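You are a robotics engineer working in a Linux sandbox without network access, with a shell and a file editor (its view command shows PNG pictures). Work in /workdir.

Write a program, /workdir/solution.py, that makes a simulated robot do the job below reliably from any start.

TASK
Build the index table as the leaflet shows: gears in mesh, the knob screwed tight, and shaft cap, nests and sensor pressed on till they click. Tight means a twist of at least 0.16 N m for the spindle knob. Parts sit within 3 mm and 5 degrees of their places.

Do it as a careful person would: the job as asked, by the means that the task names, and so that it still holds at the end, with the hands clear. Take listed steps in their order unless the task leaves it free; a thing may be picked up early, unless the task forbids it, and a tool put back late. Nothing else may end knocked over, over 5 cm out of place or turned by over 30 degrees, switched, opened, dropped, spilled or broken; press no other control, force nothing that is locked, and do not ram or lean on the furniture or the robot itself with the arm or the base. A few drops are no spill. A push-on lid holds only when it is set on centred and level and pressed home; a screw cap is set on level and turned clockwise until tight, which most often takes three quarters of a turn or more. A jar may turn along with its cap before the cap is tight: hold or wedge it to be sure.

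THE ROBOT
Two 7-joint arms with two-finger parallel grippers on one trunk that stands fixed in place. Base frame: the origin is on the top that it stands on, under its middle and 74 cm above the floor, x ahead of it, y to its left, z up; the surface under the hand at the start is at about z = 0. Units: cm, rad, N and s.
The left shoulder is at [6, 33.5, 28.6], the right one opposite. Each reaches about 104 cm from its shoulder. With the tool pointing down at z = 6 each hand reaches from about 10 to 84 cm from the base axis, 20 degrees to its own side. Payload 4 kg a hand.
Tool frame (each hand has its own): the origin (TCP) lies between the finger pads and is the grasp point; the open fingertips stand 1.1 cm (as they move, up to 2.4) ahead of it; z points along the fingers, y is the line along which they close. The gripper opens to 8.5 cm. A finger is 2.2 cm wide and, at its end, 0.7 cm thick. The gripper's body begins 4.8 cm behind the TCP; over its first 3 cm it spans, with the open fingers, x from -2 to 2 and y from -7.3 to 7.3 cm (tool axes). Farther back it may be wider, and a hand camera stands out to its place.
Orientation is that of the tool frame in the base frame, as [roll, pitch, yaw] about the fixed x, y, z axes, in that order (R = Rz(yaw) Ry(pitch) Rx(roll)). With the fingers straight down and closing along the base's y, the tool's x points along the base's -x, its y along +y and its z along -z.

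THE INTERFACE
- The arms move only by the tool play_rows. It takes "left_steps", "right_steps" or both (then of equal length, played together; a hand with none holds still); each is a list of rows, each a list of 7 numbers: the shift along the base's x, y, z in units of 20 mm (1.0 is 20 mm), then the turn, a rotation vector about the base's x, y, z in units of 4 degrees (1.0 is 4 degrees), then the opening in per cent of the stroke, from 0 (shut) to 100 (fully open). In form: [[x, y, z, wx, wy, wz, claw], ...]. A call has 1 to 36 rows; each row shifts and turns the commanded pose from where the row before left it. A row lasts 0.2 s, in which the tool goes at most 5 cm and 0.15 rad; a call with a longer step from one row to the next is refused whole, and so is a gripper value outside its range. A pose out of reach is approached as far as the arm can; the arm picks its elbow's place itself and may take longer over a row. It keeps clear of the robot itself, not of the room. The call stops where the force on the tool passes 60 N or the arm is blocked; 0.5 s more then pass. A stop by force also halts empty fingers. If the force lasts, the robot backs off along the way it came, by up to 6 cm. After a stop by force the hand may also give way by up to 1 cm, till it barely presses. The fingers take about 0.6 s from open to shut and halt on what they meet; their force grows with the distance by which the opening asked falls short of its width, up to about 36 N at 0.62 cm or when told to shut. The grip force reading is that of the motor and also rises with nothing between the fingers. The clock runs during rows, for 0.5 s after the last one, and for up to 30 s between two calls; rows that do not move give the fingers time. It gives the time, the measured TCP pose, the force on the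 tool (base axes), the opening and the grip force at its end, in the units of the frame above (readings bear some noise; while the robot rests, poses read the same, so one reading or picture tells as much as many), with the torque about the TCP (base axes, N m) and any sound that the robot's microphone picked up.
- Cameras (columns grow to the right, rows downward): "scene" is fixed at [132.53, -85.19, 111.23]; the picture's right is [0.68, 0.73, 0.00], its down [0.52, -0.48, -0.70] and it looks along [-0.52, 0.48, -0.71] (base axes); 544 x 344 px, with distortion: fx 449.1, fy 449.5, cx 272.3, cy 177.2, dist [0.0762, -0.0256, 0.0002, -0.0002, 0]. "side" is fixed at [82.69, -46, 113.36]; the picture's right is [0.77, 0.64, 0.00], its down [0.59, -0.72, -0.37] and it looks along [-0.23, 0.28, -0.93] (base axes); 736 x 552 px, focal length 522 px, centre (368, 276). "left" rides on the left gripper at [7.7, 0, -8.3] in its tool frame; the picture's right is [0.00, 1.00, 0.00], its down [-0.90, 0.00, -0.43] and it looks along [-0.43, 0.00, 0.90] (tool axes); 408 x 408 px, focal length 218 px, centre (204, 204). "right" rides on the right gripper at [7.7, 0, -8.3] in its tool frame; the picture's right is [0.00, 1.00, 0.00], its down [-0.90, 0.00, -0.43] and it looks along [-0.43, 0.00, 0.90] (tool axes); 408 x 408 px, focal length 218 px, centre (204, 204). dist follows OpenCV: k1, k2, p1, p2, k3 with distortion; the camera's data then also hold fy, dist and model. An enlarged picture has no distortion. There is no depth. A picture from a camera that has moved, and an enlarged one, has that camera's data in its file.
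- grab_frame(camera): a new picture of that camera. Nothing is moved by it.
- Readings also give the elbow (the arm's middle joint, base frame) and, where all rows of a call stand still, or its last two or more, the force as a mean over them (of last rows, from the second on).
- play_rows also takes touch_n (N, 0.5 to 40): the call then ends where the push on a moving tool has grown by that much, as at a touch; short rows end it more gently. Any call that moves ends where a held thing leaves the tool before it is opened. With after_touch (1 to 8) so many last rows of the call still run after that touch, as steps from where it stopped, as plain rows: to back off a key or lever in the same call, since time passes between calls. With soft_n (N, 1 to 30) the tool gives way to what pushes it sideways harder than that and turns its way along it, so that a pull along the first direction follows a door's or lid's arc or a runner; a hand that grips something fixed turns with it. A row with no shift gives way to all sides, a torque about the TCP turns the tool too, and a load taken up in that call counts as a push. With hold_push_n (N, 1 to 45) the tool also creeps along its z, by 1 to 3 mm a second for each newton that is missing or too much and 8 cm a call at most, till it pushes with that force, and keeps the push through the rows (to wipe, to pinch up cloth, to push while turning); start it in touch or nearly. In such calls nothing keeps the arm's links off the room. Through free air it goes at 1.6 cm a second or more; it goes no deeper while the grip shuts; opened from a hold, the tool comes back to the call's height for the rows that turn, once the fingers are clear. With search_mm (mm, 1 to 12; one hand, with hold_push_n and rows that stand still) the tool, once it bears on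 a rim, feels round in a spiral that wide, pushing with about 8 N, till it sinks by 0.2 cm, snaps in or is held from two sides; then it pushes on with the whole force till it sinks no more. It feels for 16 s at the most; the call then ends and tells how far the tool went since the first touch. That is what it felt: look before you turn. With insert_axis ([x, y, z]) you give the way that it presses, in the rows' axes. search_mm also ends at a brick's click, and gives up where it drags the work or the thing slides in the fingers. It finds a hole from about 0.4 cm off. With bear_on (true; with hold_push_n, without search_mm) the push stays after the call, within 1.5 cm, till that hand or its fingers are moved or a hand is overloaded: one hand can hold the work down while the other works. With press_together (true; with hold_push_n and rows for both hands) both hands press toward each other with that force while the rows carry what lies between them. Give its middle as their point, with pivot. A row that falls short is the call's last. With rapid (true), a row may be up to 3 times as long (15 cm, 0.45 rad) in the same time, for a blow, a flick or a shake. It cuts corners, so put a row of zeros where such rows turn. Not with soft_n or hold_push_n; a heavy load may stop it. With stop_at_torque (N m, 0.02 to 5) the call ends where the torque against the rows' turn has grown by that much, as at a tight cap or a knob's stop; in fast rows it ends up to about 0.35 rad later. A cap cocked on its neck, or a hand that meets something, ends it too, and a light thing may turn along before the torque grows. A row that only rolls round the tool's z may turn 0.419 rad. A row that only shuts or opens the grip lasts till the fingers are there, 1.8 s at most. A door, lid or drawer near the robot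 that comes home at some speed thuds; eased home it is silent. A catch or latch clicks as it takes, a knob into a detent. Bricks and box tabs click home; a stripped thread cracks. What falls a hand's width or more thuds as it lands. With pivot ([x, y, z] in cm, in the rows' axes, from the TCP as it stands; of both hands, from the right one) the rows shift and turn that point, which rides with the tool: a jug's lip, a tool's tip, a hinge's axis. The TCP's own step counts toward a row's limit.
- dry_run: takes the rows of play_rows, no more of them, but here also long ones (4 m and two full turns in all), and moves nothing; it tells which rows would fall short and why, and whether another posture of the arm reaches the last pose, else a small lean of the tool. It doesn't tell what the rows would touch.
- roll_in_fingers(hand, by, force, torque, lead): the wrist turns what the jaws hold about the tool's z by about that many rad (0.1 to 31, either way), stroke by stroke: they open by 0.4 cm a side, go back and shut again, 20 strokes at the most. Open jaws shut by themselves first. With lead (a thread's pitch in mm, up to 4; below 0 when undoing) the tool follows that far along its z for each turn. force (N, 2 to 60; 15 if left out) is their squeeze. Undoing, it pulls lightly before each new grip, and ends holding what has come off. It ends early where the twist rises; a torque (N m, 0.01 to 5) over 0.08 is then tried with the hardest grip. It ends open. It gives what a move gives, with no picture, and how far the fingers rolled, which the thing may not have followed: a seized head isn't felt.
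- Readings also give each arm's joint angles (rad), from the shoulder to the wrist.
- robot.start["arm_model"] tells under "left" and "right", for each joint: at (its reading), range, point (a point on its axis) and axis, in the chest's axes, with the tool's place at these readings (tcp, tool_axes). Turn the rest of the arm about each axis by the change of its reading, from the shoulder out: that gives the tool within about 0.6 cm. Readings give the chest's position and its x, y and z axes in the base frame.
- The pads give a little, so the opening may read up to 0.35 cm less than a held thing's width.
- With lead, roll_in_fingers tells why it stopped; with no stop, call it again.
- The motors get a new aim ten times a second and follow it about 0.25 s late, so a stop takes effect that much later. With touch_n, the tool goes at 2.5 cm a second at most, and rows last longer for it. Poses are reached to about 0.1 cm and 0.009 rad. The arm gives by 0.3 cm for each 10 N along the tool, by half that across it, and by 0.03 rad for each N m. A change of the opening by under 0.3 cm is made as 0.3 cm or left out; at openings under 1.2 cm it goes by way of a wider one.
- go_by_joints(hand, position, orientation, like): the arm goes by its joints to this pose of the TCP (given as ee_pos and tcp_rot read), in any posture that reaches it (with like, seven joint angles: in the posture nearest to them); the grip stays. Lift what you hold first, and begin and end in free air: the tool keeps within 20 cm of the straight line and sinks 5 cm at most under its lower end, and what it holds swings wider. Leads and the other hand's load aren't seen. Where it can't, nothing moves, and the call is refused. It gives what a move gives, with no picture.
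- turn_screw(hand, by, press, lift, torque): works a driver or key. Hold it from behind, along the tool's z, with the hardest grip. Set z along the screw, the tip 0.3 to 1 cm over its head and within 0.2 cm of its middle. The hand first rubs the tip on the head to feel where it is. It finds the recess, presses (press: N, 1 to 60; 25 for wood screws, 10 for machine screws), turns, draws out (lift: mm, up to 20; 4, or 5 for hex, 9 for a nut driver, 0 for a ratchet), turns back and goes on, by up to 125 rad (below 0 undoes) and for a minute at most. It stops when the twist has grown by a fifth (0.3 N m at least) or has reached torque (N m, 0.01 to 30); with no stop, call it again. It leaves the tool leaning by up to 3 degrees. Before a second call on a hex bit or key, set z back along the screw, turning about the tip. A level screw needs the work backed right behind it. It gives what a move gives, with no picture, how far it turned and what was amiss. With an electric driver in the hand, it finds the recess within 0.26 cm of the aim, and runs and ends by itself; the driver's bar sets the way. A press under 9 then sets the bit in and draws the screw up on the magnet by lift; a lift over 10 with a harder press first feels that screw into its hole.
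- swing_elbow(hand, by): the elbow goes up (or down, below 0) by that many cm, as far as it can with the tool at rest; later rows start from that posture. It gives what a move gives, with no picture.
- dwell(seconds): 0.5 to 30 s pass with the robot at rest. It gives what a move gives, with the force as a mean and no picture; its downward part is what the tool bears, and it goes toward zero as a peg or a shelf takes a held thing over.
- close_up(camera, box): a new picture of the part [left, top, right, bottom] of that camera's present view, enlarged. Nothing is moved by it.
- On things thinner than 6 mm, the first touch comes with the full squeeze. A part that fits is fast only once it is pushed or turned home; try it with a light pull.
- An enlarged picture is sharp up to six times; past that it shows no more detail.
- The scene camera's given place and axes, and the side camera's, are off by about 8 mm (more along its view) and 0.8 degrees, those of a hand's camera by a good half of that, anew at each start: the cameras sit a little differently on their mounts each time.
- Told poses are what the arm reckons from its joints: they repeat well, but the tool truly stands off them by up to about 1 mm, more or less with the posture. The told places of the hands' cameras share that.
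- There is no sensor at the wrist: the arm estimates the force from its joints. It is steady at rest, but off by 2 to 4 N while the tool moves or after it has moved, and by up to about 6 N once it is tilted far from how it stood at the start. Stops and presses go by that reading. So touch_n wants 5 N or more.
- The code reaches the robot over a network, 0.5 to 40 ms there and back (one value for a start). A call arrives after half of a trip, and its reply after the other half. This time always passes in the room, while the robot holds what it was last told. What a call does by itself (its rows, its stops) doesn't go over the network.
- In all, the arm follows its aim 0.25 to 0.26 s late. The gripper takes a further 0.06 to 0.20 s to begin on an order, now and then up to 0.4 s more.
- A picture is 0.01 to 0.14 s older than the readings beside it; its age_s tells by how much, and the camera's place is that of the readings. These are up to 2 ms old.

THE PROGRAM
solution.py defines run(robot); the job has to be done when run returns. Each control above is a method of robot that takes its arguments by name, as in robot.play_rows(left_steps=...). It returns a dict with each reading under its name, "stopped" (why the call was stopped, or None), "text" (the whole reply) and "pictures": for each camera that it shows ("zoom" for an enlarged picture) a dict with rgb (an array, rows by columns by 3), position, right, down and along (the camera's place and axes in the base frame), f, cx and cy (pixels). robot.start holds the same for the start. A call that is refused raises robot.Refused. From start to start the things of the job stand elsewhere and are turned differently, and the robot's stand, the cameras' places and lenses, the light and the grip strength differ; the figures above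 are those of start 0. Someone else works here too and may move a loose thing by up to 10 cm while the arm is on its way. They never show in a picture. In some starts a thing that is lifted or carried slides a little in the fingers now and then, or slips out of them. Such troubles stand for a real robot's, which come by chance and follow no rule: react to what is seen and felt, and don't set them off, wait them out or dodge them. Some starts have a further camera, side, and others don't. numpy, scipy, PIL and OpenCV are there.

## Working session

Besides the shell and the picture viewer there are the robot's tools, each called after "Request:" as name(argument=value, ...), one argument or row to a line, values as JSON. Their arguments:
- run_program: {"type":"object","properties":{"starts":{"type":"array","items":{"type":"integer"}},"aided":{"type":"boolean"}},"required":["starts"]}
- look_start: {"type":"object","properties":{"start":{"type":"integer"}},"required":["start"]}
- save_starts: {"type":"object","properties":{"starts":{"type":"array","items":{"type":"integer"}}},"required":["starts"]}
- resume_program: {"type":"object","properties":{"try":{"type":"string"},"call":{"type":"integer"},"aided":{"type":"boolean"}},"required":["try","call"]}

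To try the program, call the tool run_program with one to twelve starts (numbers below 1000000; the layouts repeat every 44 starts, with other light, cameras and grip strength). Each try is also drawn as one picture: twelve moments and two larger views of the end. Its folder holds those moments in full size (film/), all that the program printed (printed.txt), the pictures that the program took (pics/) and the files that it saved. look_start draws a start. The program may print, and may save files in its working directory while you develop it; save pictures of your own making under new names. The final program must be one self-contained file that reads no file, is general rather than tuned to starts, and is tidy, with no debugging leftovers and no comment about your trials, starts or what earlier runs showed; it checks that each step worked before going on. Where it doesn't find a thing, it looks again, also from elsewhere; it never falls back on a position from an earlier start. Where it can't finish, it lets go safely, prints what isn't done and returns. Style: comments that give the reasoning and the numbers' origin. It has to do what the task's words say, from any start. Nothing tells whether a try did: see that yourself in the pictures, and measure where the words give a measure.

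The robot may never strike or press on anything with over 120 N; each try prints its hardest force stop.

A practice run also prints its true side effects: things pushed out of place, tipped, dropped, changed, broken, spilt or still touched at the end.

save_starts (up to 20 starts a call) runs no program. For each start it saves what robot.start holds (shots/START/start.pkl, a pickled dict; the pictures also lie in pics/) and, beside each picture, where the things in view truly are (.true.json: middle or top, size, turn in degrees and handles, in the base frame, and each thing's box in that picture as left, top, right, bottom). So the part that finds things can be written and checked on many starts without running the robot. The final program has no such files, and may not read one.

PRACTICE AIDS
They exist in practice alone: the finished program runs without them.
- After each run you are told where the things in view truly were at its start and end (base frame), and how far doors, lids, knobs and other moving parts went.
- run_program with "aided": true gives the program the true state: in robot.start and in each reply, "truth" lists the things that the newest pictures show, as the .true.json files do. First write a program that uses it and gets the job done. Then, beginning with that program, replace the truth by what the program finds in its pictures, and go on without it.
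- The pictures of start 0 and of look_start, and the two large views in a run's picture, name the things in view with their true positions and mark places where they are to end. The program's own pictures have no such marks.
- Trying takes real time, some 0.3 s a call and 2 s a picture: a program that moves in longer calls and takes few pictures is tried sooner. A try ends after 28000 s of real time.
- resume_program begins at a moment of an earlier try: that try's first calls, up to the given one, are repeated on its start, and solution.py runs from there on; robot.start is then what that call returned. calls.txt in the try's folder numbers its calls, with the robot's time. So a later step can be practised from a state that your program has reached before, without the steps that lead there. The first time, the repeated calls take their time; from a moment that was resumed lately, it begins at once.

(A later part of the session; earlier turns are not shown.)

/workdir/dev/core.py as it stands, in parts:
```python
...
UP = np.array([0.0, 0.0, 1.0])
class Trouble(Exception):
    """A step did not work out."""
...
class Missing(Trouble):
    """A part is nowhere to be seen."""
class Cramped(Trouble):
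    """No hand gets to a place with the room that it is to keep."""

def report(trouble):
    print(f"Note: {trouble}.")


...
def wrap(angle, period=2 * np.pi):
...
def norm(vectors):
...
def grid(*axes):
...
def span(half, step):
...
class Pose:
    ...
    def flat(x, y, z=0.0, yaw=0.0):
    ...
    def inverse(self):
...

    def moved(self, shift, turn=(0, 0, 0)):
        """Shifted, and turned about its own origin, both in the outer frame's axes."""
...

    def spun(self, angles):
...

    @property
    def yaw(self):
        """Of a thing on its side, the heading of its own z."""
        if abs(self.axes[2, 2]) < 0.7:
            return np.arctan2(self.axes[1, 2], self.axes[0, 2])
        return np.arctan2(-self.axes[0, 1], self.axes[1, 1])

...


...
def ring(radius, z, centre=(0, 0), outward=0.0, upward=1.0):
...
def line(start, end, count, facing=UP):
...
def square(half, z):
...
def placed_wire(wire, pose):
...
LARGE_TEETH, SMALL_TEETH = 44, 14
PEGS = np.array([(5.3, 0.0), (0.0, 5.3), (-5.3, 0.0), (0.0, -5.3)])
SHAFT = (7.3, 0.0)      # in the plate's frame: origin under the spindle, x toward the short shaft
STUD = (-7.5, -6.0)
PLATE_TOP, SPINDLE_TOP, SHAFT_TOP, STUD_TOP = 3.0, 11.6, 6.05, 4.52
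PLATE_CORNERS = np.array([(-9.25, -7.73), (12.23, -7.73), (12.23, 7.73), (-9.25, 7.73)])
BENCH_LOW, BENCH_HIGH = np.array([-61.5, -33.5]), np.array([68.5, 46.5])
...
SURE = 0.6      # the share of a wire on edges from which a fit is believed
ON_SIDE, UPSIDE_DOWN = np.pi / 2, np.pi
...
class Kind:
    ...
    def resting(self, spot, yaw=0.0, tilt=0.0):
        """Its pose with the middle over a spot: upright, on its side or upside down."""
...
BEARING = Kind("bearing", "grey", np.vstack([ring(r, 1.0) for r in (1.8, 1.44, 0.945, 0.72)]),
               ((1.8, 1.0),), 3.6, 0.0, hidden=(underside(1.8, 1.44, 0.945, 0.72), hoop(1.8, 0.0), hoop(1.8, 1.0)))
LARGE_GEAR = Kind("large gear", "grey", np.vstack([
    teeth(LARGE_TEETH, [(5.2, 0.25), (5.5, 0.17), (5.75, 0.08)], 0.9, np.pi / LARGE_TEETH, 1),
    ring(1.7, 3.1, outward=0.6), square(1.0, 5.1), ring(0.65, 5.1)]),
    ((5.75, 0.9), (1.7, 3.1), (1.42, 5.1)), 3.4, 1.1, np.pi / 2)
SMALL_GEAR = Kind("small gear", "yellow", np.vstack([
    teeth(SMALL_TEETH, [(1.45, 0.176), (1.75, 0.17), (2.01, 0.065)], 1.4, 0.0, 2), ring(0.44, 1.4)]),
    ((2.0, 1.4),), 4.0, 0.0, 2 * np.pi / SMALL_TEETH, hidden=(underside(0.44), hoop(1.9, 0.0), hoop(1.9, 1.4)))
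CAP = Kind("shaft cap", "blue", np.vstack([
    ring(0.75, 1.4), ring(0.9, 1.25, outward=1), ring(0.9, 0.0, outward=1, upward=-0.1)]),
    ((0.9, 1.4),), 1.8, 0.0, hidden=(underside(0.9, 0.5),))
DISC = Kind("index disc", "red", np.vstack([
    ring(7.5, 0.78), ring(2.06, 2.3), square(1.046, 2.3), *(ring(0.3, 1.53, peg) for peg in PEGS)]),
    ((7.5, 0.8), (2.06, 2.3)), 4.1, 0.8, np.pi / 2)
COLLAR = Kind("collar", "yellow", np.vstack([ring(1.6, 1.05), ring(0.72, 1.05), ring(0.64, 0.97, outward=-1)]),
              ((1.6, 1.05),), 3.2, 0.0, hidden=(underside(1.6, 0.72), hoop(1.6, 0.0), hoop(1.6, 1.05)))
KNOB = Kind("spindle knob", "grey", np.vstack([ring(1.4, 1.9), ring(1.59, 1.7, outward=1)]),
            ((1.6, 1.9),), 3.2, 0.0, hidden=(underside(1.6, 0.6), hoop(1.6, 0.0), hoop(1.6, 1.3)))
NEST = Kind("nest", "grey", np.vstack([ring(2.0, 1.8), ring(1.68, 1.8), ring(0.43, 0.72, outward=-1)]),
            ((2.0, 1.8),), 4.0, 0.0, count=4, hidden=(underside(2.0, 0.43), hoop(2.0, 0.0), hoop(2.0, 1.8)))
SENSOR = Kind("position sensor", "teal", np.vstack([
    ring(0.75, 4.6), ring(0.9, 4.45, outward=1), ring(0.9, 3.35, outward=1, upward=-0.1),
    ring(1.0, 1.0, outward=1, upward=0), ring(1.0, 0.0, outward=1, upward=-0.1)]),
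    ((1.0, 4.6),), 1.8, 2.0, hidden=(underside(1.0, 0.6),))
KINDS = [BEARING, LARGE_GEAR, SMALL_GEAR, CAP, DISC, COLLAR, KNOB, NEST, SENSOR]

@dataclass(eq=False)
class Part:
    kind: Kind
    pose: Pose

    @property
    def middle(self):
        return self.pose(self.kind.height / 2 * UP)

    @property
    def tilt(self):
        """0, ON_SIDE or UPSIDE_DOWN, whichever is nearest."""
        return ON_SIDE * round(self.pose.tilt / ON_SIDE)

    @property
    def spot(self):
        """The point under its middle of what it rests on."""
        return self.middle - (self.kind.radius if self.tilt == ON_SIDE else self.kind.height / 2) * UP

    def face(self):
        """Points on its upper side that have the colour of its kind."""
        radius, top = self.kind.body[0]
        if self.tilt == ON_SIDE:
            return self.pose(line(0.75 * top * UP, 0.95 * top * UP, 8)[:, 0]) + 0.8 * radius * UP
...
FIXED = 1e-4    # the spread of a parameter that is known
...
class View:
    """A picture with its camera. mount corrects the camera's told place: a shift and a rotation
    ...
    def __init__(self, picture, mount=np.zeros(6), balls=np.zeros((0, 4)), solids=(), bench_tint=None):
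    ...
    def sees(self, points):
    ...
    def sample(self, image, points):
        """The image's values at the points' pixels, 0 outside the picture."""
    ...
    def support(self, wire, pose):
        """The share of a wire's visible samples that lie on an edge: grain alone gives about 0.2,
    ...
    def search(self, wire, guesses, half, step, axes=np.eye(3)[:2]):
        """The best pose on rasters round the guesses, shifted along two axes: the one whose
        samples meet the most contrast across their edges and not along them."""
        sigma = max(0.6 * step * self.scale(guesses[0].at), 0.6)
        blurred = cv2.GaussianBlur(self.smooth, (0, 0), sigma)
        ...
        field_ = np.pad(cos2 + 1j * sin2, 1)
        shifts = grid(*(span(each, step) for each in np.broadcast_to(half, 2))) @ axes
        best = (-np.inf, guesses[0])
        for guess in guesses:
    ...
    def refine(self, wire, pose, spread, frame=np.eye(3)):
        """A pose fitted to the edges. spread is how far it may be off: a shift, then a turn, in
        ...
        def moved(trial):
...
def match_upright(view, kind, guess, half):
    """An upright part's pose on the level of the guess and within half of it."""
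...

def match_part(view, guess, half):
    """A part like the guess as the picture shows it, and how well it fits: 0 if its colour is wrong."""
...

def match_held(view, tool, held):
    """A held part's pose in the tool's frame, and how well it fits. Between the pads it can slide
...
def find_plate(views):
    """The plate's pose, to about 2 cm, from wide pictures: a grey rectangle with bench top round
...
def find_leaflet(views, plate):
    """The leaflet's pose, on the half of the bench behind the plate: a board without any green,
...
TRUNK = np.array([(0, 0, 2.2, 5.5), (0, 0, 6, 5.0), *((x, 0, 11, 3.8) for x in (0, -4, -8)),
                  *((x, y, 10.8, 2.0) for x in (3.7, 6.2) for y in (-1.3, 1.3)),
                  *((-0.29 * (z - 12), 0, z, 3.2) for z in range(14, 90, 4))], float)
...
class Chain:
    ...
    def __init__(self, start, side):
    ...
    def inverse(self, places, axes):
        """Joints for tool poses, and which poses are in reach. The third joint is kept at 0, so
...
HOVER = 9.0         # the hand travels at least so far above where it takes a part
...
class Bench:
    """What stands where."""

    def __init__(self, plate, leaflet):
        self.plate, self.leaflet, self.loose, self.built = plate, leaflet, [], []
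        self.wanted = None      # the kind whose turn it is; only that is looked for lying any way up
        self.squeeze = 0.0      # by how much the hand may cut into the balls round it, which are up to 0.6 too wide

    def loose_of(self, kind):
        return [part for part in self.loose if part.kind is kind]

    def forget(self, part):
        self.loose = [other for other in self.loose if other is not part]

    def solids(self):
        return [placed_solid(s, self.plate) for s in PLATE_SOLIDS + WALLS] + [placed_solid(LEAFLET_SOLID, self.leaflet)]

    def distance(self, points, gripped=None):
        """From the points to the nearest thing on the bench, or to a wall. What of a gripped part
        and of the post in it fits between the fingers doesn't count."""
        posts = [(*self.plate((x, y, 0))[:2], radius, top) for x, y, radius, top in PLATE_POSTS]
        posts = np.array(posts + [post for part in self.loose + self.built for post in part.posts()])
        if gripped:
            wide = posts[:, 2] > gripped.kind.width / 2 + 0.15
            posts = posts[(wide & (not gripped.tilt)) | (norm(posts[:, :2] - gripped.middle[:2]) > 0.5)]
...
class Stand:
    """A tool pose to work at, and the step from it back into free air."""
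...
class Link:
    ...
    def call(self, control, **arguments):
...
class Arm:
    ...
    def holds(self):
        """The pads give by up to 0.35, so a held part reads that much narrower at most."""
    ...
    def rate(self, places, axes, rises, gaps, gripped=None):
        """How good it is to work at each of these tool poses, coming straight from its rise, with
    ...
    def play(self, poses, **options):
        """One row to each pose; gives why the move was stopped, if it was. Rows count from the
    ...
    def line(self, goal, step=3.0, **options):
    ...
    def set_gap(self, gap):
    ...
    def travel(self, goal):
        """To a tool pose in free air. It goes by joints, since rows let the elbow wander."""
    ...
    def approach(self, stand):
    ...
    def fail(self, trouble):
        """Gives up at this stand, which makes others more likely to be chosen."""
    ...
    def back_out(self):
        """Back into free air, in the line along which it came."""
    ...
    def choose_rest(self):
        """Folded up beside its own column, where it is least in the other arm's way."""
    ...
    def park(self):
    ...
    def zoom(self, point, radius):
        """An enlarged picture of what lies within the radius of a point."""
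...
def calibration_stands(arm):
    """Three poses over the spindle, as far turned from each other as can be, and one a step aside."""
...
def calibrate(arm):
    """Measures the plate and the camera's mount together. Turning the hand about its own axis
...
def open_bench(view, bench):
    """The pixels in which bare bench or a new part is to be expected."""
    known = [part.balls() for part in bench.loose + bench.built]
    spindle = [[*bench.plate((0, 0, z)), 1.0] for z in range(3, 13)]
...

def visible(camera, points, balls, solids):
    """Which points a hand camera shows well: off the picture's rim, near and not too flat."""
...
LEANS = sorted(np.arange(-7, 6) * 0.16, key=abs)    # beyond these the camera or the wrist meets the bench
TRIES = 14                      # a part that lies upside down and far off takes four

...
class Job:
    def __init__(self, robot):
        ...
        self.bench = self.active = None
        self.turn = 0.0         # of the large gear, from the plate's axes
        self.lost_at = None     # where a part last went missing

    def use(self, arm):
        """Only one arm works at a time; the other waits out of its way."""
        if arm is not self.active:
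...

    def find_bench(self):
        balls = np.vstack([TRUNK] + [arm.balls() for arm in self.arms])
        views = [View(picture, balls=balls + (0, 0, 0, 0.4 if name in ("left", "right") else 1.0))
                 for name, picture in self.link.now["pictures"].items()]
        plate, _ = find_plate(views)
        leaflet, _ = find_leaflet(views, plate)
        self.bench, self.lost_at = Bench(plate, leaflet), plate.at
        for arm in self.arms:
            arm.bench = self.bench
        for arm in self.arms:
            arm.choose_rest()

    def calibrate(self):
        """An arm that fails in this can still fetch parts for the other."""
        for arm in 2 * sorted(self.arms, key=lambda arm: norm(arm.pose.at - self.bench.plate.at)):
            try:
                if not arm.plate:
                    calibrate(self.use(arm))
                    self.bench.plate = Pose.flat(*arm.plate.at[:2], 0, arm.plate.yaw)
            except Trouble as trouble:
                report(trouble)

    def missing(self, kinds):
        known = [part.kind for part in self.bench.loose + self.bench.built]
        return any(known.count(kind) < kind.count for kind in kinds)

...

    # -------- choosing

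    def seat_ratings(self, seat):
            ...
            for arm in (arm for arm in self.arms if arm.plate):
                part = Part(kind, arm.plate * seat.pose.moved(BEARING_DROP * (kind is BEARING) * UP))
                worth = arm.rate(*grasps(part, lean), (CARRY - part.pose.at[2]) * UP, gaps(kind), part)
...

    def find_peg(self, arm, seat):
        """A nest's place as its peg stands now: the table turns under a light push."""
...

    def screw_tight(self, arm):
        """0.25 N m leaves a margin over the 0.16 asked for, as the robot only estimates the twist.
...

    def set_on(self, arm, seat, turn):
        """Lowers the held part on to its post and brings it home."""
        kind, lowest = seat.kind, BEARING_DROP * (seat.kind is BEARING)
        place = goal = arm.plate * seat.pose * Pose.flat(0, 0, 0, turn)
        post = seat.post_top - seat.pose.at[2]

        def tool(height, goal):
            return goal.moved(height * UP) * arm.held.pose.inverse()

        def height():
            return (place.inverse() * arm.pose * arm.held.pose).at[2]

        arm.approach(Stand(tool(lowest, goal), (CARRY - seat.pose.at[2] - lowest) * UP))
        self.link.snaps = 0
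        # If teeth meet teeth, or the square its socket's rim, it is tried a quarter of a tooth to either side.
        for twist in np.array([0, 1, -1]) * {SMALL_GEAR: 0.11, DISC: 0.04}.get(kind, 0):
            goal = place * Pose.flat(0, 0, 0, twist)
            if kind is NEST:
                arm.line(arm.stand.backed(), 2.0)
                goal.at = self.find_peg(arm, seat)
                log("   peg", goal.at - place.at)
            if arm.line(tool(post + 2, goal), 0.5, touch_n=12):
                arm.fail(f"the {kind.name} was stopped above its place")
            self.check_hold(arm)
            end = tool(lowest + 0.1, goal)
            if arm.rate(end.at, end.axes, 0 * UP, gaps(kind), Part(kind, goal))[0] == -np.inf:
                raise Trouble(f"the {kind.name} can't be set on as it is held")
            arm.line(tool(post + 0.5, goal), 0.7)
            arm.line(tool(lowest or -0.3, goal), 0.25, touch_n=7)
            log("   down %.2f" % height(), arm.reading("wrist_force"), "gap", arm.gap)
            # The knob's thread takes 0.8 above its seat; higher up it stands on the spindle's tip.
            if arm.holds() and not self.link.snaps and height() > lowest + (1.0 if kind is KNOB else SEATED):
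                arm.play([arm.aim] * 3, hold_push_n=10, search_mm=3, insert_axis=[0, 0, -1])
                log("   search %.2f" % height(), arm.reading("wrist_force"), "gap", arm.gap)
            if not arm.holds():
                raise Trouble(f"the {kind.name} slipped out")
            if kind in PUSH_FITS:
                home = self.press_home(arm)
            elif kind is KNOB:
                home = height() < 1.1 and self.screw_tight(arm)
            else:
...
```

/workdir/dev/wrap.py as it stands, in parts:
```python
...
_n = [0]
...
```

```bash
cd /workdir && cp -r src /tmp/src_v3 && PYTHONPATH=dev python - <<'E'
from ed import *
# ---- head
t=open('src/10_head.py').read(); i=t.index('@dataclass(eq=False)\nclass Seat:')
open('src/10_head.py','w').write(t[:i]+'''@dataclass(eq=False)
class Seat:
    """Where a part belongs, in the plate's frame, and the top of the post that it goes on."""
    kind: Kind
    home: Pose      # with the table square to the plate
    post_top: float

    def pose(self, turn):
        """With the table turned."""
        if self.kind is SMALL_GEAR:
            return self.home * Pose.flat(0, 0, 0, -turn * LARGE_TEETH / SMALL_TEETH)
        return Pose.flat(0, 0, 0, turn * (self.kind in (LARGE_GEAR, DISC, NEST))) * self.home


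# The leaflet's steps; each height is that of the shoulder or the part that it rests on.
GEAR_SEAT, DISC_SEAT = Seat(LARGE_GEAR, Pose.flat(0, 0, 4.0), SPINDLE_TOP), Seat(DISC, Pose.flat(0, 0, 7.1), SPINDLE_TOP)
NEST_SEATS = [Seat(NEST, Pose.flat(*peg, 7.9), 8.65) for peg in PEGS]
SEATS = [Seat(BEARING, Pose.flat(0, 0, PLATE_TOP), SPINDLE_TOP), GEAR_SEAT,
         Seat(SMALL_GEAR, Pose.flat(*SHAFT, 3.8), SHAFT_TOP), Seat(CAP, Pose.flat(*SHAFT, 5.3), SHAFT_TOP), DISC_SEAT,
         Seat(COLLAR, Pose.flat(0, 0, 9.4), SPINDLE_TOP), Seat(KNOB, Pose.flat(0, 0, 10.45), SPINDLE_TOP),
         *NEST_SEATS, Seat(SENSOR, Pose.flat(*STUD, 3.5), STUD_TOP)]

''')
sub('src/10_head.py','''DISC = Kind("index disc", "red", np.vstack([
    ring(7.5, 0.78), ring(2.06, 2.3), square(1.046, 2.3), *(ring(0.3, 1.53, peg) for peg in PEGS)]),
''','''PEG_TOPS = np.vstack([ring(0.3, 1.53, peg) for peg in PEGS])
DISC = Kind("index disc", "red", np.vstack([ring(7.5, 0.78), ring(2.06, 2.3), square(1.046, 2.3), PEG_TOPS]),
''')
sub('src/10_head.py','''    def face(self):''','''    @property
    def wire(self):
        return self.kind.all_round if self.tilt else self.kind.wire

    def face(self):''')
# ---- vision
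sub('src/20_vision.py','''        """The best pose on rasters round the guesses, shifted along two axes: the one whose
        samples meet the most contrast across their edges and not along them."""
''','''        """The best pose on rasters round the guesses, shifted along two axes."""
        return self.scan(wire, guesses, grid(*(span(each, step) for each in np.broadcast_to(half, 2))) @ axes, step)

    def scan(self, wire, guesses, shifts, step):
        """Of the guesses with any of the shifts, which lie a step apart, the pose whose samples
        meet the most contrast across their edges and not along them."""
''')
sub('src/20_vision.py','''        shifts = grid(*(span(each, step) for each in np.broadcast_to(half, 2))) @ axes
''','')
cut('src/20_vision.py','def match_part(','def match_held(','''def likeness(view, part):
    """How well a part fits the picture: 0 if its colour is wrong."""
    coloured = view.sample(view.coloured(part.kind.colour), part.face()).mean() > 0.4
    return coloured * view.support(part.wire, part.pose)


def match_part(view, guess, half):
    """A part like the guess as the picture shows it, and how well it fits."""
    part = Part(guess.kind, (match_fallen if guess.tilt else match_upright)(view, guess.kind, guess.pose, half))
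    return part, likeness(view, part)


def match_seated(view, guess):
    """A part on its post, where it may be caught up to 2.2 too high, and how well it fits."""
    kind = guess.kind
    poses = guess.pose.spun(span(min(kind.period / 2, 0.23), 0.1 / kind.radius))
    pose = view.scan(kind.wire, poses, grid(span(0.1, 0.1), span(0.1, 0.1), np.arange(-0.3, 2.3, 0.1)), 0.07)
    pose = view.refine(kind.wire, pose, (0.05, 0.05, 0.2, FIXED, FIXED, 0.05 if kind.period else FIXED))
    return Part(kind, pose), likeness(view, Part(kind, pose))


def match_table(view, plate, filled):
    """The table's turn from the plate's axes, and how well that fits. The large gear tells it or,
    once the disc hides that, the pegs and the nests on them."""
    if DISC_SEAT in filled:
        nests = [placed_wire(NEST.wire, seat.home) for seat in filled if seat.kind is NEST]
        wire = np.vstack([placed_wire(PEG_TOPS, DISC_SEAT.home), *nests])
        pose = view.search(wire, plate.spun(span(np.pi, 0.015)), 0.1, 0.1)
        pose = view.refine(wire, pose, (0.05, 0.05, 0.1, FIXED, FIXED, 0.05))
    else:
        wire, pose = LARGE_GEAR.wire, match_upright(view, LARGE_GEAR, plate * GEAR_SEAT.home, 0.1)
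    return wrap(pose.yaw - plate.yaw), view.support(wire, pose)


''')
# ---- bench
cut('src/40_arm.py','    def __init__(self, plate, leaflet):','    def loose_of(','''    def __init__(self, plate, leaflet):
        self.plate, self.leaflet, self.loose = plate, leaflet, []
        self.filled = []        # the seats that have their part
        self.turn = 0.0         # of the table, from the plate's axes
        self.wanted = None      # the kind that is next; only that is looked for lying any way up
        self.squeeze = 0.0      # by how much the hand may cut into the balls round it, which are up to 0.6 too wide

    @property
    def parts(self):
        return self.loose + [Part(seat.kind, self.plate * seat.pose(self.turn)) for seat in self.filled]

    def tops(self):
        """The flat tops that a part can fall on, each as its middle and the radius that it lies within."""
        wide = [(part.pose(part.kind.body[0][1] * UP), part.kind.radius) for part in self.parts if not part.kind.hidden]
        return wide + [(self.plate((*PLATE_CORNERS.mean(0), PLATE_TOP)), 13.0)]

    def missing(self, kinds):
        known = [part.kind for part in self.parts]
        return any(known.count(kind) < kind.count for kind in kinds)

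''')
sub('src/40_arm.py','for part in self.loose + self.built for post','for part in self.parts for post')
sub('src/50_look.py','for part in bench.loose + bench.built]','for part in bench.parts]')
sub('src/50_look.py','def visible(camera','''def search_top(arm, middle, radius):
    """Looks for the wanted part on a flat top. Grey on grey makes no blob, so its wire is tried
    wherever there is room for it; a grey oblong would fit the plate's own corners too well."""
    bench, kind = arm.bench, arm.bench.wanted
    view = arm.zoom(middle, radius + 1)
    shifts = grid(span(radius, 0.2), span(radius, 0.2), [0.0])
    shifts = shifts[np.abs(bench.distance(middle + shifts + 0.8 * kind.radius * UP) - 0.8 * kind.radius) < 0.03]
    shifts = shifts[view.sees(middle + shifts + UP)]
    view.balls, fits = view.balls[:0], []
    ways = [(k * kind.period / 3, 0.0) for k in range(3 if kind.period else 1)] + [(0.0, UPSIDE_DOWN)]
    for yaw, tilt in ways + [(k * np.pi / 6, ON_SIDE) for k in range(12 * (kind.colour != "grey"))]:
        guess = Part(kind, kind.resting(middle, yaw, tilt))
        coloured = shifts[view.sample(view.coloured(kind.colour), guess.face() + shifts[:, None]).mean(1) > 0.4]
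        if len(coloured):
            part, fit = match_part(view, Part(kind, view.scan(guess.wire, [guess.pose], coloured, 0.2)), 0.3)
            fits.append((fit - 0.1 * bool(tilt), part))
    fit, part = max(fits, key=lambda each: each[0], default=(0.0, None))
    if fit > SURE - 0.15:
        part, fit = match_part(arm.zoom(part.middle, kind.reach + 1), part, 0.3)
        if fit > SURE + 0.05:
            bench.loose.append(part)


def visible(camera''')
t=open('src/60_job.py').read()
def c(a,b,new): cut('src/60_job.py',a,b,new)
sub('src/60_job.py','TRIES = 14                      # a part that lies upside down and far off takes four',
'''SQUARE = 0.035                  # with the table turned by no more, the nests are within 0.2 of their places
TRIES = 16                      # a part that lies upside down and far off takes five''')
c('        self.turn = 0.0 ','    def use(','''        self.lost_at = None     # where a part last went missing
        self.touched = False    # whether the machine may have changed since the last look at it

''')
c('    def find_bench(self):','    def calibrate(self):','''    def find_bench(self):
        """True fits score over 1.0 for the plate and 0.6 for the leaflet, of 2 at the most. For
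        other views the hands rise and turn on the spot, which is safe wherever things stand."""
        pictures, views = self.link.now["pictures"], []
        for spare in (0.15, 0.15, 0.1, 0.0, -0.15):
            balls = np.vstack([TRUNK] + [arm.balls() for arm in self.arms])
            views += [View(picture, balls=balls + (0, 0, 0, 0.4 if name in ("left", "right") else 1.0))
                      for name, picture in pictures.items()]
            plate, plate_fit = find_plate(views)
            leaflet, leaflet_fit = find_leaflet(views, plate)
            if plate_fit > 1.0 + spare and leaflet_fit > 0.6 + spare:
                break
            for arm in self.arms:
                arm.line(arm.aim.moved(4 * UP))
                arm.line(arm.aim.moved(0 * UP, -0.7 * np.sign(self.link.robot.start[f"{arm.side}_joint angles"][6]) * arm.aim.axes[:, 2]))
            pictures = {name: self.link.call("grab_frame", camera=name)["pictures"][name] for name in pictures}
        else:
            raise Missing("the base plate and the leaflet can't be found")
        self.bench, self.lost_at = Bench(plate, leaflet), plate.at
        for arm in self.arms:
            arm.bench = self.bench
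        for arm in self.arms:
            arm.choose_rest()

''')
c('    def missing(self, kinds):','    # -------- choosing','''        if not any(arm.plate for arm in self.arms):
            raise Missing("neither hand camera makes out the base plate")

    def search(self, kinds):
        """Looks over the bench, place by place, till no part of these kinds is missing. A single
        one may have fallen, so the tops of the machine and of the wide parts are searched as well."""
        bench = self.bench
        tops = bench.tops() if len(kinds) == 1 and kinds[0].hidden else []
        cells = bench.plate(grid(*(np.arange(low + 2, high, 3.0) for low, high in zip(BENCH_LOW, BENCH_HIGH)), [1.0]))
        cells = np.vstack([cells[bench.distance(cells) > 1]]
                          + [middle + ring(0.6 * radius, 1.0)[::6, 0] for middle, radius in tops])
        # Parts lie within reach of the work; one that was moved or has fallen is seldom over 15 from there.
        worth = np.exp(-(norm(cells - bench.plate.at) / 45) ** 2)
        worth += 10 * (len(kinds) == 1) * np.exp(-(norm((cells - self.lost_at)[:, :2]) / 15) ** 2)
        for _ in range(14):
            if not bench.missing(kinds):
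                return
            view = take_stock(self.active)
            for middle, radius in tops:
                if bench.missing(kinds) and visible(view.pose, middle[None] + UP, TRUNK, view.solids)[0]:
                    search_top(self.active, middle, radius)
            if not bench.missing(kinds):
                return
            # A cell counts as seen if a part on it would show whole; a second look is still worth a little.
            around = [visible(view.pose, cells + step, view.balls, view.solids) for step in ring(2.0, 0)[::12, 0]]
            worth[np.all(around, 0)] *= 0.03
            choices = [(*best_lookout(arm, cells, worth, self.random), arm) for arm in self.arms]
            _, pose, arm = max(choices, key=lambda choice: choice[0] * (1.5 if choice[2] is self.active else 1))
            try:
                if pose:
                    self.use(arm).travel(pose)
            except Trouble as trouble:
                report(trouble)

    def overlooks(self):
        """Brings a calibrated hand to one view of the machine after another."""
        arm = self.active if self.active.plate else self.active.other
        if arm is self.active and norm((arm.pose.at - arm.plate.at)[:2]) < 13:
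            yield arm
        for stand in calibration_stands(arm):
            self.use(arm).travel(stand)
            yield arm

    def survey(self, seat=None):
        """Measures the table's turn. Gives the seat's part if it shows on its post from any side."""
        bench, known = self.bench, GEAR_SEAT not in self.bench.filled
        for arm in self.overlooks():
            if not known:
                turn, fit = match_table(arm.zoom(arm.plate(7 * UP), 8.5), arm.plate, bench.filled)
                known = fit > SURE
                bench.turn = turn if known else bench.turn
            if known and not seat:
                break
            if known:
                guess = Part(seat.kind, arm.plate * seat.pose(bench.turn))
                part, fit = match_seated(arm.zoom(guess.middle + 0.5 * UP, seat.kind.reach + 1.5), guess)
                if fit > SURE:
                    return part
        return None

''')
t=open('src/60_job.py').read().replace('''                report(trouble)

        if not any(arm.plate''','''                report(trouble)
        if not any(arm.plate''')
t=t.replace('part = Part(kind, arm.plate * seat.pose.moved(BEARING_DROP * (kind is BEARING) * UP))','part = Part(kind, arm.plate * seat.pose(self.bench.turn).moved(BEARING_DROP * (kind is BEARING) * UP))')
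t=t[:t.index('    def find_peg(')]+'''    def find_peg(self, arm, place):
        """A nest's place as its peg stands now: the table turns under a light push."""
        guesses = [arm.plate * Pose.flat(0, 0, 0, turn) * arm.plate.inverse() * place for turn in span(0.2, 0.01)]
        view = arm.zoom(place.at, 2.5)
        pose = view.refine(peg_wire, view.search(peg_wire, guesses, 0.16, 0.04), (0.1, 0.1, *[FIXED] * 4))
        if view.support(peg_wire, pose) < SURE - 0.1:
            arm.fail("the nest's peg can't be made out")
        return pose.at

    def press_home(self, arm):
        """Push fits take up to 24 N, and their click tells that they are home. Then the push is eased off."""
        for force in (16, 26, 36, 2):
            if force == 2 or not self.link.snaps:
                arm.play([arm.aim] * 8, hold_push_n=force, insert_axis=[0, 0, -1])
        return self.link.snaps > 0

'''+t[t.index('    def screw_tight('):t.index('    def set_on(')]+'''    def set_on(self, arm, seat, turn):
        """Lowers the held part on to its post, turned so much from its seat, and brings it home."""
        kind, lowest = seat.kind, BEARING_DROP * (seat.kind is BEARING)
        place = arm.plate * seat.pose(self.bench.turn) * Pose.flat(0, 0, 0, turn)
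        post = seat.post_top - seat.home.at[2]

        def tool(height):
            return goal.moved(height * UP) * arm.held.pose.inverse()

        def height():
            return (place.inverse() * arm.pose * arm.held.pose).at[2]

        # If teeth meet teeth, or the square its socket's rim, it is tried a little to either side.
        for twist in np.array([0, 1, -1]) * {SMALL_GEAR: SMALL_GEAR.period / 4, DISC: 0.04}.get(kind, 0):
            goal = place * Pose.flat(0, 0, 0, twist)
            arm.back_out()
            arm.approach(Stand(tool(lowest), (CARRY - seat.home.at[2] - lowest) * UP))
            self.link.snaps = 0
            if kind is NEST:
                goal.at = self.find_peg(arm, place)
            if arm.line(tool(post + 2), 0.5, touch_n=12):
                arm.fail(f"the {kind.name} was stopped above its place")
            self.check_hold(arm)
            if arm.rate(tool(lowest + 0.1).at, tool(0).axes, 0 * UP, gaps(kind), Part(kind, goal))[0] == -np.inf:
                raise Trouble(f"the {kind.name} can't be set on as it is held")
            arm.line(tool(post + 0.5), 0.7)
            arm.line(tool(lowest or -0.3), 0.25, touch_n=7)
            # The knob's thread takes 0.8 above its seat; higher up it stands on the spindle's tip.
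            if arm.holds() and not self.link.snaps and height() > lowest + (1.0 if kind is KNOB else SEATED):
                arm.play([arm.aim] * 3, hold_push_n=10, search_mm=3, insert_axis=[0, 0, -1])
            if not arm.holds():
                raise Trouble(f"the {kind.name} slipped out")
            if kind in PUSH_FITS:
                home = self.press_home(arm)
            elif kind is KNOB:
                home = height() < 1.1 and self.screw_tight(arm)
            else:
                home = height() < lowest + SEATED
            if home:
                self.bench.filled.append(seat)
                return self.let_go(arm)
        arm.fail(f"the {kind.name} doesn't go home")

    # -------- the steps

    def confirm(self, seat):
        """Whether the part is seen to be in its place. One that slipped on to its post may be; but
        a click or a tight thread has to have been felt, or else the part is taken up again."""
        bench, kind = self.bench, seat.kind
        felt = seat in bench.filled
        part = self.survey(seat if felt or bench.missing([kind]) else None)
        home = part and (felt if kind in (*PUSH_FITS, KNOB) else part.pose.at[2] < seat.home.at[2] + 1.5 * SEATED)
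        bench.filled = [other for other in bench.filled if other is not seat] + [seat] * bool(home)
        if part and not home:
            bench.loose.append(part)
        self.touched = False
        return bool(home)

    def fit(self, seat):
        """One attempt at a step, which may only get its part nearer. Gives whether the step is done."""
        kind = self.bench.wanted = seat.kind
        if self.touched and self.confirm(seat):
            return True
        self.search([kind])
        if not self.bench.loose_of(kind):
            self.touched = True
            raise Missing(f"the {kind.name} can't be found")
        lean, ratings = self.seat_ratings(seat)
        plan = self.direct_plan(kind, lean, ratings)
        if not plan:
            arm, part, grasp, spot = self.moving_plan(kind, list(ratings))
            self.take(arm, part, grasp)
            self.put_down(arm, spot)
            return False
        arm, part, grasp, turn = plan
        self.take(arm, part, grasp)
        self.touched = True
        self.set_on(arm, seat, turn)
        return self.confirm(seat)

    def straighten(self):
        """The table turns freely, and pressing the nests on turns it a little. With a nest as its
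        handle it is set square to the plate as in the leaflet, by 0.3 at a time. Gives whether it was."""
        bench, best = self.bench, (-np.inf,)
        self.survey()
        off = np.clip(wrap(bench.turn, np.pi / 2), -0.3, 0.3)
        if abs(off) < SQUARE:
            return True
        for arm, seat in product((arm for arm in self.arms if arm.plate), NEST_SEATS):
            nest = Part(NEST, arm.plate * seat.pose(bench.turn))
            back = arm.plate * Pose.flat(0, 0, 0, -off) * arm.plate.inverse()
            places, axes = grasps(nest, count=24)
            places += 0.4 * UP      # the fingertips pass over the sensor
            worth = (arm.rate(places, axes, HOVER * UP, gaps(NEST), nest) + (arm is self.active)
                     + arm.rate(back(places), back.axes @ axes, HOVER * UP, gaps(NEST), nest))
            if worth.max() > best[0]:
                best = (worth.max(), arm, Pose(places[worth.argmax()], axes[worth.argmax()]), back)
        if len(best) == 1:
            raise Cramped("no hand gets at a nest to turn the table")
        _, arm, grasp, back = best
        self.use(arm).set_gap(NEST.width + OPEN_BY)
        arm.approach(Stand(grasp, HOVER * UP))
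        if arm.line(grasp, 0.5, touch_n=10):
            arm.fail("the hand was stopped at the nest")
        goal = back * arm.pose
        arm.set_gap(0)
        # The arm lags by up to 0.2 in so short a move; a second one makes that up.
        if not arm.line(back * grasp, 0.2, touch_n=20):
            arm.line(arm.aim.moved((goal.at - arm.pose.at) * (1, 1, 0)))
        arm.set_gap(NEST.width + OPEN_BY)
        arm.back_out()
        return False

    def recover(self):
        """Backs the hand out of what it was doing, and leaves what it holds on the bench."""
        arm = self.active
        if arm.held:
            self.link.call("dwell", seconds=0.5)        # fingers that have lost their part need time to shut
        if arm.held and not arm.holds():
            kind, arm.held, self.lost_at = arm.held.kind, None, arm.pose.at
            arm.set_gap(kind.width + OPEN_BY)
        arm.back_out()
        if arm.held:
            # The lean with which it stands upright, or else lies level.
            x, _, z = arm.held.pose.axes[:, 2]
            leans = [lean for lean in wrap(np.arctan2(-x, -z) + ON_SIDE * np.array([0, 1, -1, 2])) if -1.2 < lean < 0.9]
            spot = self.free_spot(arm, arm.held, leans[0], [arm]) or self.free_spot(arm, arm.held, leans[0], self.arms)
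            if not spot:
                raise Cramped(f"there is no free spot for the {arm.held.kind.name}")
            self.put_down(arm, spot)

    def leave(self):
        self.active.park()
        return True

    def persist(self, attempt):
        """Makes attempts till one says that it is done; gives whether one did."""
        searches = self.bench.squeeze = 0
        for _ in range(TRIES):
            try:
                self.recover()
                if attempt():
                    return True
            except Trouble as trouble:
                report(trouble)
                searches += isinstance(trouble, Missing)
                self.bench.squeeze = min(self.bench.squeeze + 0.3 * isinstance(trouble, Cramped), 0.9)
            if searches == 2:
                break
        return False

    def build(self):
        """Gives what isn't done. Each step rests on those before it, so none is skipped."""
        seats, undone = list(SEATS), []
        try:
            self.find_bench()
            self.calibrate()
            self.search(KINDS)
            while seats and self.persist(partial(self.fit, seats[0])):
                seats.pop(0)
        except Trouble as trouble:
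            report(trouble)
        if not seats and not self.persist(self.straighten):
            undone.append("setting the table square")
        if self.active and not self.persist(self.leave):
            undone.append("getting the hands clear")
        return [f"fitting the {seat.kind.name}" for seat in seats] + undone


def run(robot):
    undone = Job(robot).build()
    print("Not done: " + ", ".join(undone) + "." if undone else "The index table is built.")
'''
open('src/60_job.py','w').write(t)
E
cat >> dev/wrap.py <<'E'
def _logged(name, show):
    inner = globals()[name]
    def f(*a, **k):
        r = inner(*a, **k); log('   %s #%d' % (name, _n[0]), *show(r, *a)); return r
    globals()[name] = f
_logged('match_table', lambda r, *a: ('%.1f' % np.degrees(wrap(r[0], np.pi / 2)), 'fit %.2f' % r[1]))
_logged('match_seated', lambda r, v, g: (r[0].pose.at - g.pose.at, 'fit %.2f' % r[1]))
_logged('search_top', lambda r, arm, m, rad: (m, [(p.spot, round(p.tilt, 1)) for p in arm.bench.loose_of(arm.bench.wanted)]))
_logged('find_plate', lambda r, *a: ('%.2f' % r[1],))
_logged('find_leaflet', lambda r, *a: ('%.2f' % r[1], r[0].at, round(np.degrees(r[0].yaw))))
_fit, _straighten, _peg = Job.fit, Job.straighten, Job.find_peg
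def _f(self, seat): log('STEP', seat.kind.name, 't', self.link.now['time']); return _fit(self, seat)
def _s(self): log('STEP straighten t', self.link.now['time']); return _straighten(self)
def _p(self, arm, place): r = _peg(self, arm, place); log('   peg', r - place.at); return r
Job.fit, Job.straighten, Job.find_peg = _f, _s, _p
E
dev/build.sh dev/wrap.py; python -m pyflakes dev/core.py 2>&1 | head; python -c "import ast;ast.parse(open('solution.py').read())"; grep -n "built\|self.missing\|log(" src/*.py
```

```text
python3.13: No module named pyflakes
src/20_vision.py:22:        logs = np.log(cv2.GaussianBlur(self.smooth, (0, 0), 0.6) + 6)
src/20_vision.py:26:            lit = tint[logs[..., 1] > np.log(40)][::5]
src/60_job.py:503:    print("Not done: " + ", ".join(undone) + "." if undone else "The index table is built.")
```

```bash
cd /workdir; wc -l src/* solution.py; cat dev/build.sh; cat dev/wrap.py; ls runs | tail
```

```text
   349 src/10_head.py
   339 src/20_vision.py
   116 src/30_body.py
   343 src/40_arm.py
   189 src/50_look.py
   503 src/60_job.py
  1914 solution.py
  3753 total
#!/bin/bash
# usage: build.sh [extra files appended]
cd /workdir; cat src/[0-9]*.py "$@" > solution.py; cat src/[0-9]*.py > dev/core.py


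# ======== dev wrapper
import time, pickle, os, resource, sys
np.set_printoptions(precision=2, suppress=True, linewidth=200)
_n = [0]
_REPLAY = os.environ.get('REPLAY')
_log = sys.stdout if _REPLAY else open('dev.txt', 'w')
def log(*a): print(*a, file=_log, flush=True)
class Rec:
    def __init__(s, robot):
        s.r = robot; s.start = robot.start; s.Refused = robot.Refused
        s.f = None if _REPLAY else open('log.pkl', 'wb'); s.dump('start', {}, robot.start)
    def dump(s, name, k, r):
        if not s.f: return
        if isinstance(r, dict):
            r = dict(r); r['pictures'] = {c: {**p, 'rgb': cv2.imencode('.png', np.asarray(p['rgb']))[1]} for c, p in (r.get('pictures') or {}).items()}
        pickle.dump((name, k, r), s.f); s.f.flush()
    def __getattr__(s, name):
        def f(**k):
            try: r = getattr(s.r, name)(**k)
            except s.Refused as e:
                s.dump(name, k, str(e)); log('   REFUSED', name, e); raise
            _n[0] += 1; s.dump(name, k, r)
            extra = [l for l in r['text'].split('\n') if not l.startswith(('time', 'left_', 'right_', 'chest', 'left joints', 'right joints', 'truth'))] if name not in ('close_up', 'grab_frame') else []
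            if extra: log('   #%d t=%.1f %s' % (_n[0], r['time'], name), {a: b for a, b in k.items() if 'steps' not in a and a not in ('like', 'position', 'orientation')}, ' | '.join(extra)[:400])
            return r
        return f
_support = View.support
_k = [0]
def _draw(self, wire, pose):
    out = _support(self, wire, pose)
    if os.environ.get('DRAW'):
        wire = self.place(wire, pose)
        im = cv2.resize((255 * (self.rgb[:, :, ::-1] / 255.) ** .7).astype(np.uint8), None, fx=1.0, fy=1.0)
        for u in self.pixel(wire[self.shown(wire), 0]):
            cv2.circle(im, (int(u[0] * 16), int(u[1] * 16)), 12, (255, 0, 255), -1, cv2.LINE_AA, 4)
        cv2.putText(im, '%.2f' % out, (3, 400), 0, 0.5, (0, 255, 255), 1)
        _k[0] += 1; cv2.imwrite('%s/f%03d_%03d.png' % (os.environ['DRAW'], _n[0], _k[0]), im)
    return out
View.support = _draw
_identify = identify
def identify(arm, view, colour, pixel, width):
    p = _identify(arm, view, colour, pixel, width)
    log('  blob #%d' % _n[0], colour, view.ground(pixel, 1.0)[:2], 'w %.1f' % width, '->', p and (p.kind.name, p.pose.at[:2], round(np.degrees(p.pose.yaw), 1), round(np.degrees(p.tilt))))
    return p
_check = Job.check_hold
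def _check_hold(self, arm):
    h = arm.held.pose
    try: _check(self, arm)
    finally: f = arm.held.pose; log('   hold #%d' % _n[0], arm.side, f.at - h.at, Rotation.from_matrix(f.axes @ h.axes.T).as_rotvec() * 57.3, 'gap', arm.gap)
Job.check_hold = _check_hold
def report(t): log('  TROUBLE', t)
_run = run
def run(robot):
    t = time.time()
    try: _run(Rec(robot))
    except Exception:
        import traceback; log(traceback.format_exc()); raise
    finally: print('real %.0f cpu %.0f rss %d' % (time.time() - t, time.process_time(), resource.getrusage(0).ru_maxrss / 1024))
def _logged(name, show):
    inner = globals()[name]
    def f(*a, **k):
        r = inner(*a, **k); log('   %s #%d' % (name, _n[0]), *show(r, *a)); return r
    globals()[name] = f
_logged('match_table', lambda r, *a: ('%.1f' % np.degrees(wrap(r[0], np.pi / 2)), 'fit %.2f' % r[1]))
_logged('match_seated', lambda r, v, g: (r[0].pose.at - g.pose.at, 'fit %.2f' % r[1]))
_logged('search_top', lambda r, arm, m, rad: (m, [(p.spot, round(p.tilt, 1)) for p in arm.bench.loose_of(arm.bench.wanted)]))
_logged('find_plate', lambda r, *a: ('%.2f' % r[1],))
_logged('find_leaflet', lambda r, *a: ('%.2f' % r[1], r[0].at, round(np.degrees(r[0].yaw))))
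_fit, _straighten, _peg = Job.fit, Job.straighten, Job.find_peg
def _f(self, seat): log('STEP', seat.kind.name, 't', self.link.now['time']); return _fit(self, seat)
def _s(self): log('STEP straighten t', self.link.now['time']); return _straighten(self)
def _p(self, arm, place): r = _peg(self, arm, place); log('   peg', r - place.at); return r
Job.fit, Job.straighten, Job.find_peg = _f, _s, _p
017_start106
017_start107
017_start110
017_start111
017_start112
017_start115
017_start97
017_start98
017_start99
018_start102
```

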